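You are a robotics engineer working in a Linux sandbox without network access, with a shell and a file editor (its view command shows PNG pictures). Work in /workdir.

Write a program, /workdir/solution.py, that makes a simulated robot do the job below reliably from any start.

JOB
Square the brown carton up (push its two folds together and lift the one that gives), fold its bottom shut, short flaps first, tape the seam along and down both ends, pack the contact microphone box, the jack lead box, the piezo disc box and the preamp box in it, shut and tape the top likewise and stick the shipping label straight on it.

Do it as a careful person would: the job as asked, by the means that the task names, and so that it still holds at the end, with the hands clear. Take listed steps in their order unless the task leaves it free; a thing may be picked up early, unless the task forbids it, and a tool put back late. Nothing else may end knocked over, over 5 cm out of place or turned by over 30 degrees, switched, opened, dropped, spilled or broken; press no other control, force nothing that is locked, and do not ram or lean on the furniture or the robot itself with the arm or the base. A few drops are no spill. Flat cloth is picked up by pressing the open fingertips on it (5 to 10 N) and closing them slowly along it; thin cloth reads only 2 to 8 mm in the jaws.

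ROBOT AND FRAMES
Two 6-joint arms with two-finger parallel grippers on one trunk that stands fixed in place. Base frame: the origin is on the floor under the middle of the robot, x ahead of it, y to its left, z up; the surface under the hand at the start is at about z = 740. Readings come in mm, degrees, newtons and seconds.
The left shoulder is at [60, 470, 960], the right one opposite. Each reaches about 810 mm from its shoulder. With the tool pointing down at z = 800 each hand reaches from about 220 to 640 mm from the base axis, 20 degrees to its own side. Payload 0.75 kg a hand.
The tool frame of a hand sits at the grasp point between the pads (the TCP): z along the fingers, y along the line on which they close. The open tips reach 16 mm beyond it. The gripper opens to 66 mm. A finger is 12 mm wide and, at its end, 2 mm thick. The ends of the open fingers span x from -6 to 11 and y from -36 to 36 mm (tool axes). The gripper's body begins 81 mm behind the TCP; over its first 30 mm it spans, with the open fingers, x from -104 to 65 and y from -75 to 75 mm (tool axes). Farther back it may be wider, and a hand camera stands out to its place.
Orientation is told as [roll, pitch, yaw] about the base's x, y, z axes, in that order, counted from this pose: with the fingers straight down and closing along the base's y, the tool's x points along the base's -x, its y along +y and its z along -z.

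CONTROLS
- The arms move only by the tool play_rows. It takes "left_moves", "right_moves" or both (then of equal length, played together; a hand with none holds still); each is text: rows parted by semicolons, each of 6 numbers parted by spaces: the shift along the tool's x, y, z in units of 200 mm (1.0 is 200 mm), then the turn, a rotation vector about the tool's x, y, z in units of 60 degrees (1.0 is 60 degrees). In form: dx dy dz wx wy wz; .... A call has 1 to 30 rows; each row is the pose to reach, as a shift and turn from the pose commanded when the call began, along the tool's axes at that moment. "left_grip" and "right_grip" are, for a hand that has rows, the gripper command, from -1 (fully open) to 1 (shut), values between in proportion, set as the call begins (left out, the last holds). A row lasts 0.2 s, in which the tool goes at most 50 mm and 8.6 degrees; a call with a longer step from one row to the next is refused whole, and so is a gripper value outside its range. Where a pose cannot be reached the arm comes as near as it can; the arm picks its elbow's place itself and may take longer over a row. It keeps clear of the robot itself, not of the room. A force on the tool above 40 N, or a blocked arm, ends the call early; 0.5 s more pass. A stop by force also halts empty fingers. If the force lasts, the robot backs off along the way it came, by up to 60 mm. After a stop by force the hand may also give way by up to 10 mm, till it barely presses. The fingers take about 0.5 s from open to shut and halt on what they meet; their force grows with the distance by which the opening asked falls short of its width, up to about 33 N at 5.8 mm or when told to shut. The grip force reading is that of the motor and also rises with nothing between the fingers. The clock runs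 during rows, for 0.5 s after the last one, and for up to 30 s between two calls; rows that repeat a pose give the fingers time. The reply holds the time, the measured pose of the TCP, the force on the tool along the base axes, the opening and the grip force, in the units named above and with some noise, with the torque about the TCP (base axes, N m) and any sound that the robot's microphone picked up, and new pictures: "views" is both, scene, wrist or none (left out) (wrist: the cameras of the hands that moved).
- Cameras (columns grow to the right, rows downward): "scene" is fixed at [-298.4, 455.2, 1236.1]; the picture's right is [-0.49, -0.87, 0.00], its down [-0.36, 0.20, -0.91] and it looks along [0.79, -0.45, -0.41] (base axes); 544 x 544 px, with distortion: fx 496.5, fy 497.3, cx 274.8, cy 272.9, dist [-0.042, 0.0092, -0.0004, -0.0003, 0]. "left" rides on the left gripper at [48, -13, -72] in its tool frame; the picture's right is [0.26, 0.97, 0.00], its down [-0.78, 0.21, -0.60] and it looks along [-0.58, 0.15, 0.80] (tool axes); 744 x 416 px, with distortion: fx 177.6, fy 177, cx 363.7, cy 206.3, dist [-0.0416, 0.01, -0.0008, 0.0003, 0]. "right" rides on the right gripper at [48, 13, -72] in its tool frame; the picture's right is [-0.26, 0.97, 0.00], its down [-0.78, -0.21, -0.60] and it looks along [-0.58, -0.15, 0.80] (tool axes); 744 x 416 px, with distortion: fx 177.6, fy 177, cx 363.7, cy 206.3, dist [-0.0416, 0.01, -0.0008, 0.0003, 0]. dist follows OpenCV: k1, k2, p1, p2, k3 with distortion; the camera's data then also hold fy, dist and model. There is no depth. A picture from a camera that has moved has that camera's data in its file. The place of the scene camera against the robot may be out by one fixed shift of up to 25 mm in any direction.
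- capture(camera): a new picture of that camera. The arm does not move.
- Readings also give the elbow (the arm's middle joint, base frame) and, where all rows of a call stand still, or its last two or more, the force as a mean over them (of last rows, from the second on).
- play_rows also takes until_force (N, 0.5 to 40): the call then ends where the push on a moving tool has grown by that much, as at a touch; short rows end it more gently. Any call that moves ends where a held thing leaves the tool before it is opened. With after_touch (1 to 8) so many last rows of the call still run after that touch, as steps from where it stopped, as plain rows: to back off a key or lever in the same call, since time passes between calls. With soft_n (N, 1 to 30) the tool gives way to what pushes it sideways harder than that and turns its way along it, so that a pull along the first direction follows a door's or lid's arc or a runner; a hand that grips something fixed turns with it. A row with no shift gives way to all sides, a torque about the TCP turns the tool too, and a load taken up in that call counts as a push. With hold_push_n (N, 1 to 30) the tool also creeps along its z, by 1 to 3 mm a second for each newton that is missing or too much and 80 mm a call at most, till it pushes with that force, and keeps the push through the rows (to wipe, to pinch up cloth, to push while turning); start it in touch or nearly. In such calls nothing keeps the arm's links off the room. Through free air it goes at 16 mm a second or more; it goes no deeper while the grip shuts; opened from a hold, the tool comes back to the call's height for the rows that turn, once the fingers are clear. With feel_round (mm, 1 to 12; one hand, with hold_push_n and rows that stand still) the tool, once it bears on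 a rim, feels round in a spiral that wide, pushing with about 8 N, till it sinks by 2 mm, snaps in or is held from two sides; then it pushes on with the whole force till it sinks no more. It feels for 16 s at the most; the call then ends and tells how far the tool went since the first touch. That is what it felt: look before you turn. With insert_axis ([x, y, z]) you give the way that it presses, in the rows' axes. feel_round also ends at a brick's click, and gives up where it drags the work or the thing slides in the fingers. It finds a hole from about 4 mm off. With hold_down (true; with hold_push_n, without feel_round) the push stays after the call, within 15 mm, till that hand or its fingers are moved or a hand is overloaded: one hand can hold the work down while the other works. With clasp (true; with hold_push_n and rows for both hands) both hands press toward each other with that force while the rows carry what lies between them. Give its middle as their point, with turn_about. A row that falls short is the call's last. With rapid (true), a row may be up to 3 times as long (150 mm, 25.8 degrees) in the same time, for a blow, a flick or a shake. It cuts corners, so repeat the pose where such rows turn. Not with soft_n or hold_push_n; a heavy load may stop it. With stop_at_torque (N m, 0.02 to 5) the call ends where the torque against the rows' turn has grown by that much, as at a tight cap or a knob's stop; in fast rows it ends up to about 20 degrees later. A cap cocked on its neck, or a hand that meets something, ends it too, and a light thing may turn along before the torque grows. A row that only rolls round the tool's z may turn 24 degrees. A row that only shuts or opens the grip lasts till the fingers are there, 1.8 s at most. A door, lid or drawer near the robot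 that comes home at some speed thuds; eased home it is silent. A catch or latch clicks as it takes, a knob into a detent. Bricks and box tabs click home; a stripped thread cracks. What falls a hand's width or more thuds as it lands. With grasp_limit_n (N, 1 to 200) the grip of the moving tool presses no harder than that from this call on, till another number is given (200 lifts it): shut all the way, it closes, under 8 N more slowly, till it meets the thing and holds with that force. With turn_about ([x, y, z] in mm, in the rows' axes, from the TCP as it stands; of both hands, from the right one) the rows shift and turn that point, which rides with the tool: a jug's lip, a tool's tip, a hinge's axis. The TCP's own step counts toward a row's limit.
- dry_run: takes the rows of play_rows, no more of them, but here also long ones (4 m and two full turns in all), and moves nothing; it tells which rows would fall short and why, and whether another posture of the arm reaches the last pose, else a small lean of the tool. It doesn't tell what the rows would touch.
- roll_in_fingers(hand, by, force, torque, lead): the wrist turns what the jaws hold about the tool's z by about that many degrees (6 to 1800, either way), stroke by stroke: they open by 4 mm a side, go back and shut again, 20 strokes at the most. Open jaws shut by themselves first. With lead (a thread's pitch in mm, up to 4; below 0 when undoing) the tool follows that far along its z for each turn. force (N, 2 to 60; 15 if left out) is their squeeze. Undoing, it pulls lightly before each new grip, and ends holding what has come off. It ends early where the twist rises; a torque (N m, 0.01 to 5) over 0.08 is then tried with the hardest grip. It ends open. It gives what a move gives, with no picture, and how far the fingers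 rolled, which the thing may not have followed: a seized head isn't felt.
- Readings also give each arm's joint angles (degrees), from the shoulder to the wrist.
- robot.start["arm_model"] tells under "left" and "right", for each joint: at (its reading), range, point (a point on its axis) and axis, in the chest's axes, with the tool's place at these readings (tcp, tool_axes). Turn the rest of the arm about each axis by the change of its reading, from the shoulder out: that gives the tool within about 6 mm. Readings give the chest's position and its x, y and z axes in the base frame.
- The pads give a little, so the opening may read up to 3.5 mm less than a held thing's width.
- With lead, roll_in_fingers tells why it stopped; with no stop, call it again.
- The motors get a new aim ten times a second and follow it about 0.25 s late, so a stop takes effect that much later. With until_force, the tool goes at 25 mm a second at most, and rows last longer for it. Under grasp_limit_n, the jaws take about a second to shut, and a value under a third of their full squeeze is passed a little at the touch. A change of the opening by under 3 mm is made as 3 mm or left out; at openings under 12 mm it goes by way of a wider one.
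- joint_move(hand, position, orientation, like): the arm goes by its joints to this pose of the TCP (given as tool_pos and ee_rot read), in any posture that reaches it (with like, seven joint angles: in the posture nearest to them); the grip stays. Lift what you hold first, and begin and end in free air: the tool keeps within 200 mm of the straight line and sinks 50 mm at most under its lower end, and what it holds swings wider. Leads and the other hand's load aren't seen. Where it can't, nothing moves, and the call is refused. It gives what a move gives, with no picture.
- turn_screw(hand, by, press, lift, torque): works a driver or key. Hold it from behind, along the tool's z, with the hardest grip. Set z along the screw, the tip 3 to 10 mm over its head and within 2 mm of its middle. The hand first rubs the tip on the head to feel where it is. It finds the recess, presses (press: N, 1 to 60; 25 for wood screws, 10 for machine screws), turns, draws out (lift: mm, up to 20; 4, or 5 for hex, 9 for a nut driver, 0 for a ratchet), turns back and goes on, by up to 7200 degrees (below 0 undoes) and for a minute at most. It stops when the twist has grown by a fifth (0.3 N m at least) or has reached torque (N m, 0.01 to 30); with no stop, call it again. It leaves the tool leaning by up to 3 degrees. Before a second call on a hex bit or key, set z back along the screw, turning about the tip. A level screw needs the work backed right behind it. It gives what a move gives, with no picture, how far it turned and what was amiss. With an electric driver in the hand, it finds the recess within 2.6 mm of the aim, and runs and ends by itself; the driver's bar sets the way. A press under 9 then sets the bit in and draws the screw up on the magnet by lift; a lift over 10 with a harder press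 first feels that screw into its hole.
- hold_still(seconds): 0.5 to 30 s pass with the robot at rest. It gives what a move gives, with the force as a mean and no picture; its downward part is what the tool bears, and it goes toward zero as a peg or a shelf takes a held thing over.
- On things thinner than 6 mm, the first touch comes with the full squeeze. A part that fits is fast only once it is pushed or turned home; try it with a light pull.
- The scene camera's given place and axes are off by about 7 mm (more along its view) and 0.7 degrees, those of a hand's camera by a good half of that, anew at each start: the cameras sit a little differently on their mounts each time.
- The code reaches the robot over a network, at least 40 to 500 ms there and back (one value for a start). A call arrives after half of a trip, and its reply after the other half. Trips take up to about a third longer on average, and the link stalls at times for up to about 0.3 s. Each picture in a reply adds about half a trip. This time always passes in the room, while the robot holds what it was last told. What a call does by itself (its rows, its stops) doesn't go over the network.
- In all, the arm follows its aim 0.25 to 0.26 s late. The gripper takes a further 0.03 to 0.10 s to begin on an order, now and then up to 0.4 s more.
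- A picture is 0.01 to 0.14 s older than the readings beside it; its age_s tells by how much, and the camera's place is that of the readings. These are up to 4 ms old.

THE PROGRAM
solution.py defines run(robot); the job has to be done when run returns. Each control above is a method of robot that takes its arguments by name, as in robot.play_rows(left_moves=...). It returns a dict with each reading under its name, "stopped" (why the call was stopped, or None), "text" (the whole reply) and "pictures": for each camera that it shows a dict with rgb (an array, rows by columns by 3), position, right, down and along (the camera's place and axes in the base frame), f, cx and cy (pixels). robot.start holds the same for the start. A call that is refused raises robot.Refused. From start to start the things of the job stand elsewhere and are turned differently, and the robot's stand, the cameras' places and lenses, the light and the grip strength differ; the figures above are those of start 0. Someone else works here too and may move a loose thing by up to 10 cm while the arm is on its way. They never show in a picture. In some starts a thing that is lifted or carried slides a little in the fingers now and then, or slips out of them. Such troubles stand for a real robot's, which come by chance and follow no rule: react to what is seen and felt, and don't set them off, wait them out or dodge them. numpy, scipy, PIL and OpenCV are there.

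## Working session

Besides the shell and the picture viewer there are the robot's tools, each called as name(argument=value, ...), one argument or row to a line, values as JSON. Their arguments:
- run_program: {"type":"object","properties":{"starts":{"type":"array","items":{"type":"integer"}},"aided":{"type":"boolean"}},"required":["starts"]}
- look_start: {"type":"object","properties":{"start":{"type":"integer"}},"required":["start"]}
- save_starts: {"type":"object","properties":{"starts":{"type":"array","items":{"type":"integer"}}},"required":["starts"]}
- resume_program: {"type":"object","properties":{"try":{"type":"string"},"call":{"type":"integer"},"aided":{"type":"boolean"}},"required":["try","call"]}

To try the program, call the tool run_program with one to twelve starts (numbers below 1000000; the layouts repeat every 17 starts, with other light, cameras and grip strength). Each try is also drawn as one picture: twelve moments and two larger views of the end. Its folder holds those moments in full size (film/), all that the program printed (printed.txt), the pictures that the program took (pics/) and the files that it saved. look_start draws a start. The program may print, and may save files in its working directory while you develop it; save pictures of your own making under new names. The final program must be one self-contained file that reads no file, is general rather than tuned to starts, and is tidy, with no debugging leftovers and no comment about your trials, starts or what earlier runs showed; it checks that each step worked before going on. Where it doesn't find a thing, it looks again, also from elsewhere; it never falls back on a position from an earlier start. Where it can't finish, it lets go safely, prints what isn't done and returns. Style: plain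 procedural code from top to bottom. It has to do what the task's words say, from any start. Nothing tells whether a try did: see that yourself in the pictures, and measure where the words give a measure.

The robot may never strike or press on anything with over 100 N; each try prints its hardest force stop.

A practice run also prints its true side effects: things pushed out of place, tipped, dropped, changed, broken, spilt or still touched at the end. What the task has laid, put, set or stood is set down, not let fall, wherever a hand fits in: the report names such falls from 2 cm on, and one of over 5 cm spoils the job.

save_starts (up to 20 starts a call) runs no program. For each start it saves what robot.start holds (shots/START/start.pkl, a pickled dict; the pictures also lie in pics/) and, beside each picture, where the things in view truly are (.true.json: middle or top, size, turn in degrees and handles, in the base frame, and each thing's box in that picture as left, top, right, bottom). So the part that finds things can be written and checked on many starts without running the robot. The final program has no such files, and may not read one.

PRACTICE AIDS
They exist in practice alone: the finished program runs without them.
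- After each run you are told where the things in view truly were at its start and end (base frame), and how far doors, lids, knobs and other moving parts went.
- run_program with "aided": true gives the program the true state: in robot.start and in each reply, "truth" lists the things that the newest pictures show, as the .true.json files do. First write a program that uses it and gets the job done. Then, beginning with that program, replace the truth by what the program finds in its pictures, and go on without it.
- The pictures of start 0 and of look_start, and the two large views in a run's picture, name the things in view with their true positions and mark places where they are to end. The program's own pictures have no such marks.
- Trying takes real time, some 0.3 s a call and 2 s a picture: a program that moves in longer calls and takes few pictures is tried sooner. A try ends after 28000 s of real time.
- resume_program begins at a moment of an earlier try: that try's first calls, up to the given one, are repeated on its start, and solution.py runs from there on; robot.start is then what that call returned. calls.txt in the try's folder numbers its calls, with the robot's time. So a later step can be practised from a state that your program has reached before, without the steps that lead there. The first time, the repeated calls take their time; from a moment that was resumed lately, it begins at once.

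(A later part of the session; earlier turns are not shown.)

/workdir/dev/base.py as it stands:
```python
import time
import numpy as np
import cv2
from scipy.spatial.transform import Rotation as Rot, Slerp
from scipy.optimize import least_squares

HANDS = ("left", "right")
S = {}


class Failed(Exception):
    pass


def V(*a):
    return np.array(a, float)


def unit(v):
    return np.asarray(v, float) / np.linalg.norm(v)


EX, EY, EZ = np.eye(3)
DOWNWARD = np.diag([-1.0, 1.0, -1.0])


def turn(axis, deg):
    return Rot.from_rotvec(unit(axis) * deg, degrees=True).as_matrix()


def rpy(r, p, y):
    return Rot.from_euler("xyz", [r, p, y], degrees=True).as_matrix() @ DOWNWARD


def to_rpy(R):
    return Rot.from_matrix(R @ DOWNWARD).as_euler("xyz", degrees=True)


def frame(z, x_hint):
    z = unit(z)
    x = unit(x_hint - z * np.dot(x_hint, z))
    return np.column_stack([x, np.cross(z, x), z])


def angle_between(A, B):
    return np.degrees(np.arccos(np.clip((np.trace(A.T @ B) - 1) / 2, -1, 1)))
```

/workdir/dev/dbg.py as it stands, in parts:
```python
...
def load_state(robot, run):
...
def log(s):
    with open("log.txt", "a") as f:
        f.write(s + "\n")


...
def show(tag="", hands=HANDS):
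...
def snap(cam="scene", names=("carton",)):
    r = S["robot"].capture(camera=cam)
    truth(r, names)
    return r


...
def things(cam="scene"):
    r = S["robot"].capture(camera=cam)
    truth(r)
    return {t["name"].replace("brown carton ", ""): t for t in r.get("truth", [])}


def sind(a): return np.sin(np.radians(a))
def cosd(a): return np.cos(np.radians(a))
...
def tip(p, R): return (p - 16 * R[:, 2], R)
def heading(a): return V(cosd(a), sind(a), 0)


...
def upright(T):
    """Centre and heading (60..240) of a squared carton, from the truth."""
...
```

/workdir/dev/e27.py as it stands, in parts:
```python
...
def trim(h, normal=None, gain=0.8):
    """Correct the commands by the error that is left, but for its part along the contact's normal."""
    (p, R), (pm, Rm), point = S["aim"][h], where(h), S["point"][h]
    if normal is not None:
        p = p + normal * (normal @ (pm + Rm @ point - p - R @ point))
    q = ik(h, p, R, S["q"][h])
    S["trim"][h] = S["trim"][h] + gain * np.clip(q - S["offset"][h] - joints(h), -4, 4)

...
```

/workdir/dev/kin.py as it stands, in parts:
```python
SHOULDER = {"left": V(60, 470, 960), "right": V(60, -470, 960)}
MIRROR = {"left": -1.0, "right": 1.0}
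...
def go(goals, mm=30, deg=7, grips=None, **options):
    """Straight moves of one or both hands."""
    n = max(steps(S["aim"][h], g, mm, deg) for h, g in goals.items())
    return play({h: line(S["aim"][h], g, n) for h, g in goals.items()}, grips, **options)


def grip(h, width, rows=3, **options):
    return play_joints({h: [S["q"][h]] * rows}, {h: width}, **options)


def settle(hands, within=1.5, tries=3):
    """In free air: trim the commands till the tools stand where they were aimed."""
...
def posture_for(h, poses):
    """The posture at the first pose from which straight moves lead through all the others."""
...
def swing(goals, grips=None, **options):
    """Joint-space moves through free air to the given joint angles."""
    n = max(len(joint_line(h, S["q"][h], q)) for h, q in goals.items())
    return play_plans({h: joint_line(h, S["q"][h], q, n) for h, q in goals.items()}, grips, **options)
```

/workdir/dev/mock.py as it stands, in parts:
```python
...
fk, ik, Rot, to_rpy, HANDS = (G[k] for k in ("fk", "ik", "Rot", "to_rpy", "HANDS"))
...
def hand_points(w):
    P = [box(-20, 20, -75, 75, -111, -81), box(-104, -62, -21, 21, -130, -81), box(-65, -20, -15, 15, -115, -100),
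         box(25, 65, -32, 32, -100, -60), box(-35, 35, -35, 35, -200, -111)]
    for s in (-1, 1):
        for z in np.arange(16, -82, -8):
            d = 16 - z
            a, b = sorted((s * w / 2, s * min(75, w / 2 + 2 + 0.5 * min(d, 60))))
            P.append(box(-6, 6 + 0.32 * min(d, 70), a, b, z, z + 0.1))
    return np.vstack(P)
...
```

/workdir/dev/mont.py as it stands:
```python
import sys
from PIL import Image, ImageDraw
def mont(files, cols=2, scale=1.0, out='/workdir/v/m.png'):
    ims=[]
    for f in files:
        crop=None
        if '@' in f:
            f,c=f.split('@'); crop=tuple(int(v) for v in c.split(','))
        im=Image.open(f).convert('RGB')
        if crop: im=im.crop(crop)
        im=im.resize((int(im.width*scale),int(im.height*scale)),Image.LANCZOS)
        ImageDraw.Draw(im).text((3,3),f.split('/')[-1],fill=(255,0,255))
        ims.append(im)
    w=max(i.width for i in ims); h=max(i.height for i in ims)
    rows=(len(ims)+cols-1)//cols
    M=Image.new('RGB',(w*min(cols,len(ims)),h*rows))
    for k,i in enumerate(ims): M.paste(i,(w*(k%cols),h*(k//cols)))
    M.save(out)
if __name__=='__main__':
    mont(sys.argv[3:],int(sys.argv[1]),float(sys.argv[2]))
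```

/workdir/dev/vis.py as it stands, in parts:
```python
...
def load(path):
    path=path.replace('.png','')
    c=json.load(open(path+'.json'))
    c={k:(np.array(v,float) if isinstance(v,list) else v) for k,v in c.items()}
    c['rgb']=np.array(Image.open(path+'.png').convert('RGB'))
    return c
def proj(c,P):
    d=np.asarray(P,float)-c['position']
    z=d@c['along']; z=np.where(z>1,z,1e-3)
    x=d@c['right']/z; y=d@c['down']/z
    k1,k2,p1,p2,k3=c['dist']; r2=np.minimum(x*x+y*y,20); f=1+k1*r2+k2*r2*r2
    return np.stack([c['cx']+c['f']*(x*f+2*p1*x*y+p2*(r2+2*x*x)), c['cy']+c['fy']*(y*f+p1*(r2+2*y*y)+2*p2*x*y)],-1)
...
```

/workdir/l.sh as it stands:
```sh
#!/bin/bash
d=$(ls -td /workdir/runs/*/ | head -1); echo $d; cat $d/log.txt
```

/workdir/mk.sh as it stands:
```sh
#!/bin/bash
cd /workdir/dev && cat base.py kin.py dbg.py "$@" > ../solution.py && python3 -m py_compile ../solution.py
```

```bash
cd /workdir && ./l.sh | cut -c1-200; D=$(ls -td runs/*/ | head -1); python3 dev/mont.py 4 0.8 $(ls $D/pics/*scene.png | tail -12 | sed 's/$/@50,100,500,480/')
```

```text
/workdir/runs/049_start2/
swung t=333.1  | l [336,136,930] off [0,0,0] F [-1,-1,3] w 65.9 | r [440,-174,931] off [-1,2,1] F [0,0,3] w 65.9
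near t=334.7  | l [337,136,860] off [1,0,0] F [2,-1,3] w 65.9 | r [441,-175,861] off [-1,1,1] F [-1,-1,3] w 65.9
clasp t=338.5  | l [352,91,860] off [4,-2,0] F [-8,15,3] w 65.9 | r [434,-133,861] off [4,-1,1] F [-3,-13,2] w 65.9
[400. -15. 935. 100.   0.] t=340.5  | l [367,96,932] off [-2,-5,1] F [-2,7,-6] w 65.9 | r [432,-133,927] off [1,-3,-4] F [9,-7,-4] w 65.9
   truth: Kb=90 Kw=89 brown carton [350, -75, 931] yaw -41.0 tilt 89 fb=90 lb=90 lt=-1 lw=91 rb=92 rt=1 rw=91
[400. -15. 935. 100. 180.] t=351.7  | l [392,106,957] off [3,1,2] F [-6,12,1] w 65.9 | r [401,-128,955] off [-9,6,0] F [-8,-12,0] w 65.9
   truth: Kt=0 Kw=89 brown carton [464, -47, 937] yaw -119.0 tilt 89 ft=1 lb=90 lt=-1 lw=91 rb=90 rt=1 rw=91
[395. -20. 805. 128. 180.] t=355.0  | l [341,81,831] off [11,1,6] F [-6,13,5] w 65.9 | r [454,-120,822] off [-6,0,-3] F [-7,-14,2] w 65.9
   truth: Kt=0 Kw=89 brown carton [475, -20, 808] yaw -91.0 tilt 88 ft=1 lb=90 lt=-1 lw=91 rb=90 rt=1 rw=91
[395. -20. 783. 128. 180.] t=356.1  | l [341,83,807] off [11,2,4] F [-7,16,5] w 65.9 | r [457,-118,807] off [-4,2,4] F [-8,-16,9] w 65.9
   truth: Kt=0 Kw=89 brown carton [477, -18, 791] yaw -91.0 tilt 90 ft=1 lb=90 lt=-1 lw=91 rb=90 rt=1 rw=91
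free t=359.2  | l [306,113,822] off [2,-1,-1] F [3,-5,-7] w 65.9 | r [486,-154,823] off [-1,0,0] F [-12,-3,3] w 65.9
   truth: Kt=0 Kw=89 brown carton [472, -16, 790] yaw -88.0 tilt 90 lb=90 lt=-1 lw=91 rb=90 rt=1 rw=91
   truth: Kt=0 Kw=89 brown carton [472, -16, 790] yaw -88.0 tilt 90 lb=90 lt=-1 lw=91 rb=90 rt=1 rw=91
   carton [395. -18.   0.] 92.0
above t=372.3  | l [469,16,948] off [-1,0,-5] F [2,-3,-4] w 40.0 | r [319,-50,955] off [0,1,2] F [5,6,1] w 39.7
pinch t=375.5  | l [471,16,915] off [1,1,12] F [2,-1,4] w 2.4 | r [317,-48,907] off [-2,3,4] F [0,0,7] w 2.4
   truth: Kb=90 Kt=2 Kw=89 brown carton [472, -15, 790] yaw -88.0 tilt 90 fb=90 ft=1 lt=-1 lw=91 rt=1 rw=91
yaw t=379.0  | l [438,60,915] off [5,4,15] F [8,-8,4] w 2.4 | r [368,-93,908] off [1,3,8] F [-7,-4,2] w 2.4
   truth: Kb=90 Kt=-1 Kw=89 brown carton [461, 39, 790] yaw -45.0 tilt 90 fb=90 ft=0 lt=-1 lw=91 rt=1 rw=91
35 t=381.1  | l [466,89,905] off [6,7,15] F [-6,6,3] w 2.7 | r [341,-119,897] off [0,3,7] F [5,3,0] w 2.7
   truth: Kb=90 Kt=-33 Kw=89 brown carton [460, 39, 790] yaw -45.0 tilt 90 fb=90 ft=-30 lt=-1 lw=91 rt=1 rw=91
open t=382.3  | l [460,84,898] off [-6,-5,17] F [-7,2,4] w 30.2 | r [338,-126,893] off [5,4,11] F [7,7,0] w 30.2
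   truth: Kb=90 Kt=-26 Kw=89 brown carton [458, 37, 790] yaw -44.0 tilt 90 fb=90 ft=-19 lt=-1 lw=91 rt=1 rw=91
[-60.  54.  35.  10.   2.   4.] t=384.4  | l [485,89,882] off [-5,-3,12] F [-11,3,7] w 30.8 | r [318,-133,880] off [8,0,10] F [6,2,7] w 30.5
   truth: Kb=90 Kt=-46 Kw=89 brown carton [463, 31, 790] yaw -49.0 tilt 90 fb=90 ft=-40 lt=-1 lw=91 rt=1 rw=91
[-85.  56.  25.   0.   0.   5.] t=386.6  | l [507,96,863] off [3,4,11] F [-6,5,7] w 30.0 | r [304,-132,856] off [8,-1,4] F [-2,-5,7] w 30.0
   truth: Kb=90 Kt=-81 Kw=89 brown carton [470, 29, 790] yaw -53.0 tilt 90 fb=90 ft=-72 lt=-1 lw=91 rt=1 rw=91
[-105.   56.   15.    0.   -1.    5.] t=388.7  | l [506,97,844] off [4,7,8] F [11,-6,2] w 29.7 | r [304,-130,840] off [6,0,4] F [-5,-6,6] w 29.7
   truth: Kb=90 Kt=-103 Kw=89 brown carton [469, 30, 790] yaw -53.0 tilt 90 fb=90 ft=-98 lt=-1 lw=91 rt=1 rw=91
off t=392.0  | l [491,84,947] off [-1,4,7] F [2,-1,-5] w 29.7 | r [310,-119,944] off [2,1,4] F [0,1,-5] w 29.7
   truth: Kb=90 Kt=-52 Kw=89 brown carton [467, 29, 790] yaw -54.0 tilt 90 fb=90 ft=-49 lt=-1 lw=91 rt=1 rw=91
   truth: Kb=90 Kt=-52 Kw=89 brown carton [467, 29, 790] yaw -54.0 tilt 90 fb=90 ft=-49 lt=-1 lw=91 rt=1 rw=91
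   carton [405. -17.   0.] 126.0
```

View /workdir/v/m.png

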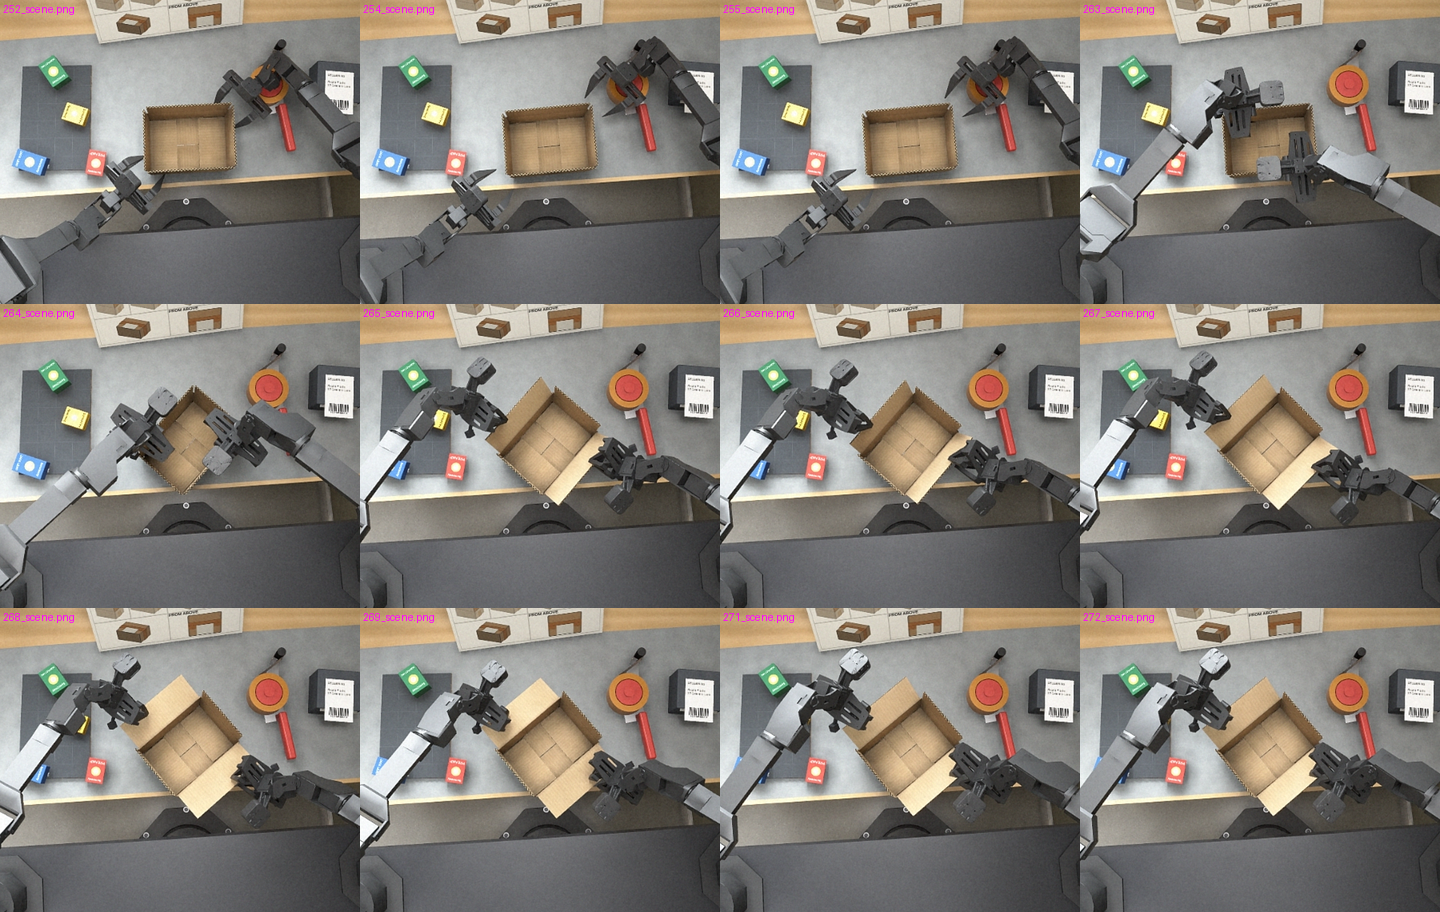

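```bash
cd /workdir
cat > dev/e35.py <<'EOF'
def look_pose(h, eye, target, x_hint):
    along = V(-0.58, 0.15 * -MIRROR[h], 0.80)
    R = frame(target - eye, x_hint) @ frame(along, -EX).T
    return eye - R @ V(48, 13 * MIRROR[h], -72), R

def run(robot):
    load_state(robot, "049_start2")
    for h in HANDS: S["trim"][h] = np.zeros(6)
    go({h: (S["aim"][h][0] + V(-10, -MIRROR[h] * 50, 60), S["aim"][h][1]) for h in HANDS})
    c = V(360, -90, 1060)
    pl = look_pose("left", c + V(0, 190, 0), c, EZ)
    pr = (c - 45 * EZ, frame(-EZ, -EY))
    swing({"left": posture_for("left", [pl]), "right": posture_for("right", [pr])}, grips={"left": 66, "right": 50}); show("a"); snap("left")
    go({"right": (pr[0], frame(-EZ, EX))}); show("b"); snap("left")
    go({"right": (pr[0], frame(-EZ, unit(V(0.3, 1, 0))))}); show("c"); snap("left")
EOF
./mk.sh e35.py; python3 dev/mock.py 049 392 2>&1 | tail -4; tail -1 runs/049_start2/calls.txt
```

```text
    return play({h: line(S["aim"][h], g, n) for h, g in goals.items()}, grips, **options)
  File "/workdir/solution.py", line 204, in play
    raise Failed("the %s arm cannot reach %s" % (h, np.round(paths[h][-1][0])))
<run_path>.Failed: the right arm cannot reach [ 360.  -90. 1015.]
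215 392.2 s capture
```

```bash
cd /workdir && sed -i '$d' dev/e35.py && sed -i 's/V(0, 190, 0)/V(0, 170, 0)/; s/frame(-EZ, EX))})/frame(-EZ, -EX))})/' dev/e35.py && ./mk.sh e35.py; python3 dev/mock.py 049 392 2>&1 | tail -4
```

```text
state /workdir/runs/049_start2/state_00392.0.pkl time 392.0
call 3 hands within 2 mm at row 15: L[-70.  21. -81.] R[-104.  -21. -130.]
call 4 hands within 3 mm at row 3: L[-62.  21. -81.] R[-104.   21. -130.]
mock ok: 4 calls, t=405
```

```bash
cd /workdir && cat > dev/a13.py <<'EOF'
import sys; sys.path.insert(0,'dev')
import runpy, numpy as np, pickle, cv2, glob
from vis import *
G = runpy.run_path("/workdir/solution.py"); globals().update(G)
c = load('runs/048_start2/pics/248_scene.png')
st = pickle.load(open('runs/048_start2/state_00341.9.pkl','rb'))
ims=[]
for h in HANDS:
    p,R = st['aim'][h]
    s=5
    ys=np.arange(-100*s,100*s)/s; zs=np.arange(-150*s,40*s)/s
    Y,Z=np.meshgrid(ys,zs)
    P=p+Y[...,None]*R[:,1]+Z[...,None]*R[:,2]
    uv=proj(c,P).astype(np.float32)
    im=cv2.remap(c['rgb'],uv[...,0],uv[...,1],cv2.INTER_CUBIC)
    im=(255*(im/255.)**0.6).astype(np.uint8)
    for y in range(-100,100,20): im[::6,(y+100)*s]=(0,255,255); cv2.putText(im,str(y),((y+100)*s+2,12),0,0.45,(0,0,255),1)
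    for z in range(-140,40,20): im[(z+150)*s,::6]=(0,255,255); cv2.putText(im,str(z),(2,(z+150)*s-2),0,0.45,(0,0,255),1)
    ims.append(im); print(np.degrees(np.arccos(abs(unit(p-c['position'])@R[:,0]))))
Image.fromarray(np.hstack(ims)).resize((1500,712)).save('v/m.png')
EOF
python3 dev/a13.py
```

```text
24.187481084263805
23.522079895307403
```

View /workdir/v/m.png

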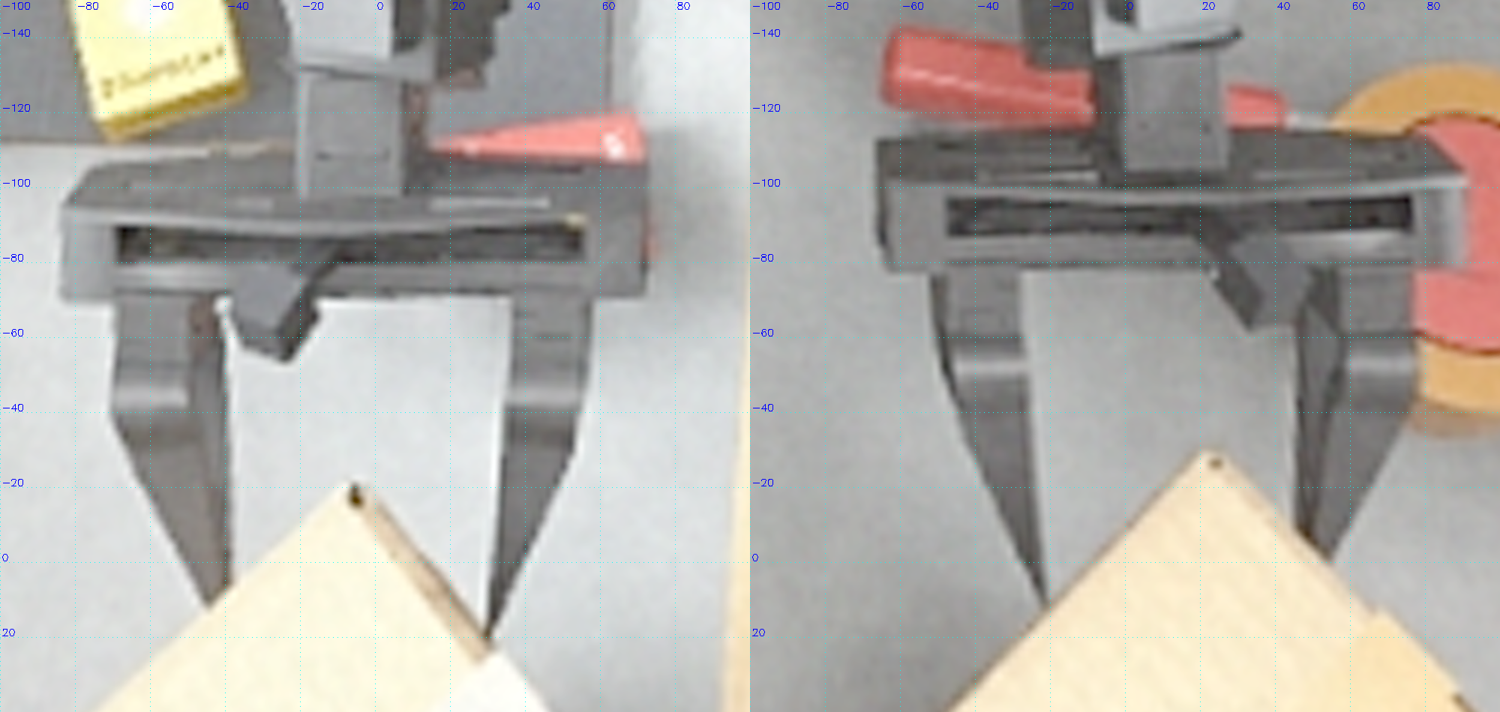

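```bash
cd /workdir
sed -i 's/min(75, w \/ 2 + 2 + 0.5 \* min(d, 60))/min(75, w \/ 2 + 2 + 0.5 * min(d, 48))/' dev/mock.py
python3 - <<'EOF'
import json,glob
t=json.load(open(glob.glob('/workdir/shots/2/pics/*scene.true.json')[0] if glob.glob('/workdir/shots/2/pics/*scene.true.json') else glob.glob('/workdir/shots/2/*scene.true.json')[0]))
for x in t['things']:
    if 'box' in x['name'] or 'label' in x['name']: print(x)
EOF
cat > dev/e36.py <<'EOF'
BOX = {"contact microphone box": (52, 36), "jack lead box": (50, 32), "piezo disc box": (48, 28), "preamp box": (46, 34)}
SLOT = {"contact microphone box": (1, 32, 17, 0), "jack lead box": (-1, 31, 16, 0), "piezo disc box": (1, 31, 10, 36), "preamp box": (-1, 30, 10, 32)}
AT = {"contact microphone box": (626, 345, 767, 122), "jack lead box": (378, 418, 765, 158), "piezo disc box": (503, 290, 763, -22), "preamp box": (365, 241, 762, 78)}
def run(robot):
    load_state(robot, "049_start2")
    h = "left"
    for k in HANDS: S["trim"][k] = np.zeros(6)
    go({k: (S["aim"][k][0] + V(-10, -MIRROR[k] * 50, 50), S["aim"][k][1]) for k in HANDS})
    swing({"right": posture_for("right", [(V(330, -300, 1000), frame(-EZ, -EX))])})
    c, phi = V(405, -17, 0), 126
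    for name, (wide, high) in BOX.items():
        if robot.start.get("truth"): c, phi = upright(things())
        u, v = heading(phi), heading(phi - 90)
        x, y, z, yaw = AT[name]
        top = V(x, y, z + high / 2)
        side, across, roll, floor = SLOT[name]
        up = EZ * cosd(roll) - side * v * sind(roll)
        spot = c + 16 * u + side * across * v + EZ * (748 + floor + (high - 13) * cosd(roll) + wide / 2 * sind(roll))
        out = []
        for lean in (8, 18, 28):
            for turned in (0, 180):
                a = heading(yaw + 90 + turned)
                if lean > 8 and a @ (SHOULDER[h] - top) < 0: continue
                grasp = tip(top - 13 * EZ, frame(-EZ * cosd(lean) - a * sind(lean), a))
                put = tip(spot, frame(-up * cosd(lean) - u * sind(lean), u))
                try: q = posture_for(h, [(grasp[0] + 70 * EZ, grasp[1]), grasp])
                except Failed: continue
                out.append((lean + abs(q[5]) / 10, lean, q, grasp, put))
        _, lean, q, grasp, put = min(out, key=lambda o: o[0]); log("%s lean %s q %s" % (name, lean, q.round()))
        above = (put[0] + V(0, 0, 985 - put[0][2]) + 10 * u, put[1])
        swing({h: q}, {h: 66}, views="wrist"); settle([h])
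        go({h: grasp}, mm=12, views="wrist"); show("at", [h])
        grip(h, 0, rows=6, grasp_limit_n=12); show("held", [h])
        go({h: (grasp[0] + 70 * EZ, grasp[1])}, mm=15); S["trim"][h] = np.zeros(6)
        go({h: (V(*(0.85 * grasp[0][:2] + 0.15 * SHOULDER[h][:2]), 960), grasp[1])})
        swing({h: posture_for(h, [above, put])}, views="both"); show("above", [h])
        go({h: (put[0] + 45 * EZ - side * 8 * v, put[1])}, mm=15, views="wrist"); show("in", [h]); trim(h)
        go({h: put}, mm=6, views="both"); show("put", [h])
        grip(h, wide + 7)
        go({h: (put[0] + 40 * up, put[1])}, mm=8)
        go({h: above}, mm=20); S["trim"][h] = np.zeros(6)
        go({h: (above[0] + V(-30, 120, 0), above[1])}, views="both"); show("out", [h])
        for t in S["last"].get("truth", []):
            if t["name"] in BOX: log("   %s along %.0f across %.0f z %.0f yaw %.0f tilt %s" % (t["name"][:6], (V(*t["centre"]) - c) @ u, (V(*t["centre"]) - c) @ v, t["centre"][2], t["yaw"] - phi, t["tilt"]))
    if robot.start.get("truth"): upright(things())
EOF
./mk.sh e27.py e36.py; python3 dev/mock.py 049 392 2>&1 | tail -4; grep lean /tmp/mock/log.txt
```

```text
{'name': 'contact microphone box', 'centre': [626.0, 345.0, 767.0], 'size': [52.0, 78.0, 36.0], 'yaw': 122.0, 'tilt': 0, 'foot_top_z': [749.0, 785.0], 'box': [97, 168, 140, 213]}
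{'name': 'jack lead box', 'centre': [378.0, 418.0, 765.0], 'size': [50.0, 84.0, 32.0], 'yaw': 158.0, 'tilt': 0, 'foot_top_z': [749.0, 781.0], 'box': [65, 298, 111, 319]}
{'name': 'piezo disc box', 'centre': [503.0, 290.0, 763.0], 'size': [48.0, 62.0, 28.0], 'yaw': -22.0, 'tilt': 0, 'foot_top_z': [749.0, 777.0], 'box': [127, 228, 163, 259]}
{'name': 'preamp box', 'centre': [370.0, 242.0, 762.0], 'size': [46.0, 66.0, 34.0], 'yaw': 78.0, 'tilt': 12, 'foot_top_z': [740.0, 785.0], 'box': [156, 285, 182, 318]}
{'name': 'shipping label', 'centre': [504.0, -426.0, 815.0], 'size': [76.0, 114.0, 0.0], 'yaw': -98.0, 'tilt': 0, 'foot_top_z': [814.0, 816.0], 'box': [455, 188, 492, 243]}
state /workdir/runs/049_start2/state_00392.0.pkl time 392.0
mock ok: 55 calls, t=502
contact microphone box lean 8 q [15. 48. 53. -6. 73. 48.]
jack lead box lean 8 q [ 15.   6. 125. -11.  48.  90.]
piezo disc box lean 8 q [ 19.  32.  84.   9.  64. -97.]
preamp box lean 8 q [ 39.  12. 117.  -5.  44.  31.]
```

resume_program(
  try="049_start2",
  call=215,
  aided=true,
)

```text
start 2: the program ran to its end; ended at 519 s after 66 calls; force stops 0; side effects: none; picture: runs/050_start2/film.png
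truly, at the start (base frame, mm): contact microphone box middle [626.0, 345.0, 767.0], turned 122.0 degrees; brown carton inside top [432.0, 85.0, 818.0], turned -90.0 degrees; jack lead box middle [378.0, 418.0, 765.0], turned 158.0 degrees; piezo disc box middle [503.0, 290.0, 763.0], turned -22.0 degrees; preamp box middle [370.0, 242.0, 762.0], turned 78.0 degrees; shipping label middle [504.0, -426.0, 815.0], turned -98.0 degrees; brown carton back bottom flap middle [388.0, -65.0, 751.0], turned to 0.0 degrees (shut 90.0, open 0.0); brown carton front bottom flap middle [388.0, 85.0, 742.0], turned to 0.0 degrees (shut 90.0, open 0.0); brown carton left bottom flap middle [392.0, 115.0, 748.0], turned to 0.0 degrees (shut 90.0, open 0.0); order board middle [503.0, 354.0, 744.0], turned -93.0 degrees; brown carton back wall middle [475.0, -65.0, 751.0], turned to 178.0 degrees (shut 90.0, open 0.0); brown carton left wall middle [475.0, 115.0, 748.0], turned to 2.0 degrees (shut 90.0, open 0.0); brown carton left top flap middle [557.0, 115.0, 748.0], turned to 0.0 degrees (shut 90.0, open 0.0); brown carton back top flap middle [561.0, -65.0, 751.0], turned to 0.0 degrees (shut 90.0, open 0.0); brown carton front top flap middle [561.0, 85.0, 742.0], turned to 0.0 degrees (shut 90.0, open 0.0); red tape gun middle [498.0, -258.0, 769.0], turned 6.0 degrees
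truly, at the end (base frame, mm): brown carton middle [468.0, 29.0, 790.0], turned -54.0 degrees; contact microphone box middle [425.0, 16.0, 764.0], turned 38.0 degrees; brown carton inside top [406.0, -17.0, 748.0], turned -54.0 degrees; jack lead box middle [364.0, -24.0, 762.0], turned 36.0 degrees; piezo disc box middle [421.0, 20.0, 797.0], turned 37.0 degrees; preamp box middle [360.0, 228.0, 757.0], turned 88.0 degrees; shipping label middle [504.0, -426.0, 815.0], turned -98.0 degrees; brown carton left top flap middle [341.0, 71.0, 872.0], turned to -1.2 degrees (shut 90.0, open 0.0); brown carton left wall middle [341.0, 71.0, 790.0], turned to 91.1 degrees (shut 90.0, open 0.0); brown carton front top flap middle [491.0, 46.0, 863.0], turned to -49.2 degrees (shut 90.0, open 0.0); brown carton back top flap middle [317.0, -78.0, 861.0], turned to -52.3 degrees (shut 90.0, open 0.0); brown carton left bottom flap middle [363.0, 39.0, 746.0], turned to 89.9 degrees (shut 90.0, open 0.0); brown carton back wall middle [342.0, -60.0, 790.0], turned to 88.9 degrees (shut 90.0, open 0.0); brown carton right top flap middle [468.0, -101.0, 872.0], turned to 0.9 degrees (shut 90.0, open 0.0); brown carton front bottom flap middle [437.0, 6.0, 742.0], turned to 90.2 degrees (shut 90.0, open 0.0); brown carton back bottom flap middle [373.0, -37.0, 742.0], turned to 90.2 degrees (shut 90.0, open 0.0)
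truly, parts that move: brown carton back bottom flap turns from 90 (shut) to 0 (open) degrees: 0 at the start, 0 to 90.3 on the way, 90.2 at the end; brown carton front bottom flap turns from 90 (shut) to 0 (open) degrees: 0 at the start, 0 to 90.3 on the way, 90.2 at the end; brown carton left bottom flap turns from 90 (shut) to 0 (open) degrees: 0 at the start, 0 to 90.4 on the way, 89.9 at the end; brown carton back wall turns from 90 (shut) to 0 (open) degrees: 178 at the start, 88.8 to 178 on the way, 88.9 at the end; brown carton left wall turns from 90 (shut) to 0 (open) degrees: 2 at the start, 2 to 91.2 on the way, 91.1 at the end; brown carton left top flap turns from 90 (shut) to 0 (open) degrees: 0 at the start, -1.2 to 0 on the way, -1.2 at the end; brown carton back top flap turns from 90 (shut) to 0 (open) degrees: 0 at the start, -103.4 to 1.7 on the way, -52.3 at the end; brown carton front top flap turns from 90 (shut) to 0 (open) degrees: 0 at the start, -97.7 to 1.1 on the way, -49.2 at the end
state /workdir/runs/049_start2/state_00392.0.pkl time 392.2
```

```bash
cd /workdir && ./l.sh | cut -c1-200; D=$(ls -td runs/*/ | head -1); python3 dev/mont.py 4 1.2 $(ls $D/pics/*scene.png | tail -17 | sed -n '3,4p;7,8p;11,12p;15,16p' | sed 's/$/@120,170,420,420/')
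```

```text
/workdir/runs/050_start2/
   truth: Kt=-52 Kw=89 brown carton [467, 29, 790] yaw -54.0 tilt 90 fb=90 ft=-49 lb=90 lt=-1 lw=91 rt=1 rw=91
   carton [405. -17.   0.] 126.0
contact microphone box lean 8 q [15. 48. 53. -6. 73. 48.]
at t=408.7  | l [623,345,793] off [-1,1,5] F [0,-1,3] w 65.9
held t=411.6  | l [623,344,790] off [-1,1,2] F [8,-3,4] w 51.0
above t=418.0  | l [406,21,983] off [-4,-1,-2] F [-8,12,-4] w 51.0
in t=420.7  | l [410,9,835] off [0,0,-3] F [0,0,2] w 51.0
put t=423.0  | l [416,12,793] off [0,-1,0] F [0,-2,2] w 51.0
out t=429.9  | l [382,142,980] off [2,0,-5] F [5,-8,1] w 58.9
   contac along 15 across 36 z 764 yaw -88 tilt 4
   jack l along 368 across 234 z 765 yaw 32 tilt 0
   piezo  along 191 across 260 z 763 yaw -148 tilt 0
   preamp along 232 across 119 z 762 yaw -48 tilt 15
   truth: Kb=90 Kt=-52 Kw=89 brown carton [467, 28, 790] yaw -54.0 tilt 90 fb=90 ft=-49 lb=90 lt=-1 lw=91 rt=1
   carton [405. -17.   0.] 126.0
jack lead box lean 8 q [ 15.   6. 125. -11.  48.  90.]
at t=439.5  | l [378,417,785] off [1,1,2] F [0,0,3] w 65.9
held t=442.5  | l [379,416,786] off [2,0,2] F [-1,2,4] w 48.9
above t=450.5  | l [363,-10,982] off [-3,0,-3] F [-10,13,-5] w 48.9
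in t=453.4  | l [379,-12,830] off [0,1,-3] F [1,0,2] w 48.9
put t=455.6  | l [372,-19,787] off [-1,-1,-1] F [1,-1,2] w 48.9
out t=462.8  | l [338,109,981] off [1,-2,-4] F [7,-7,0] w 57.0
   contac along 15 across 36 z 764 yaw -88 tilt 4
   jack l along 18 across -37 z 762 yaw -90 tilt 4
   piezo  along 191 across 260 z 763 yaw -148 tilt 0
   preamp along 232 across 119 z 762 yaw -48 tilt 15
   truth: Kb=90 Kt=-52 Kw=89 brown carton [468, 29, 790] yaw -54.0 tilt 90 fb=90 ft=-49 lb=90 lt=-1 lw=91 rt=1
   carton [406. -17.   0.] 126.0
piezo disc box lean 8 q [ 19.  32.  84.   9.  64. -97.]
at t=470.7  | l [502,289,789] off [-2,-3,10] F [1,0,3] w 65.9
held t=474.0  | l [502,288,788] off [-2,-4,8] F [-6,1,4] w 46.7
above t=480.4  | l [409,23,983] off [-3,1,-2] F [-8,12,-4] w 46.7
in t=482.9  | l [410,9,862] off [-2,-1,-2] F [1,0,3] w 46.7
put t=485.2  | l [419,13,822] off [1,-1,3] F [0,-1,6] w 47.0
out t=491.7  | l [382,142,981] off [-1,-1,-4] F [6,-8,1] w 54.8
   contac along 16 across 35 z 764 yaw -88 tilt 4
   jack l along 19 across -38 z 762 yaw -90 tilt 4
   piezo  along 21 across 34 z 797 yaw -89 tilt 4
   preamp along 233 across 118 z 762 yaw -48 tilt 15
   truth: Kb=90 Kt=-52 Kw=89 brown carton [468, 29, 790] yaw -54.0 tilt 90 fb=90 ft=-49 lb=90 lt=-1 lw=91 rt=1
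   carton [406. -17.   0.] 126.0
preamp box lean 8 q [ 39.  12. 117.  -5.  44.  31.]
at t=496.9  | l [364,241,783] off [1,0,1] F [1,-1,3] w 65.9
held t=499.9  | l [362,241,781] off [0,-1,0] F [-4,3,1] w 47.8
   !! stopped in row 5 (left hand): the held thing left the tool; the commanded pose is now the measured one
above t=506.7  | l [364,-11,982] off [-3,-1,-3] F [-8,12,-4] w 0.0
in t=509.2  | l [380,-14,862] off [0,-1,-3] F [1,-1,4] w 0.0
put t=511.5  | l [372,-18,818] off [-1,1,-2] F [0,-1,4] w 0.0
out t=518.6  | l [338,108,979] off [1,-1,-6] F [7,-8,1] w 52.7
   contac along 16 across 35 z 764 yaw -88 tilt 4
   jack l along 19 across -38 z 762 yaw -90 tilt 4
   piezo  along 21 across 34 z 797 yaw -89 tilt 4
   preamp along 225 across 107 z 757 yaw -38 tilt 0
   truth: Kb=90 Kt=-52 Kw=89 brown carton [468, 29, 790] yaw -54.0 tilt 90 fb=90 ft=-49 lb=90 lt=-1 lw=91 rt=1
   carton [406. -17.   0.] 126.0
```

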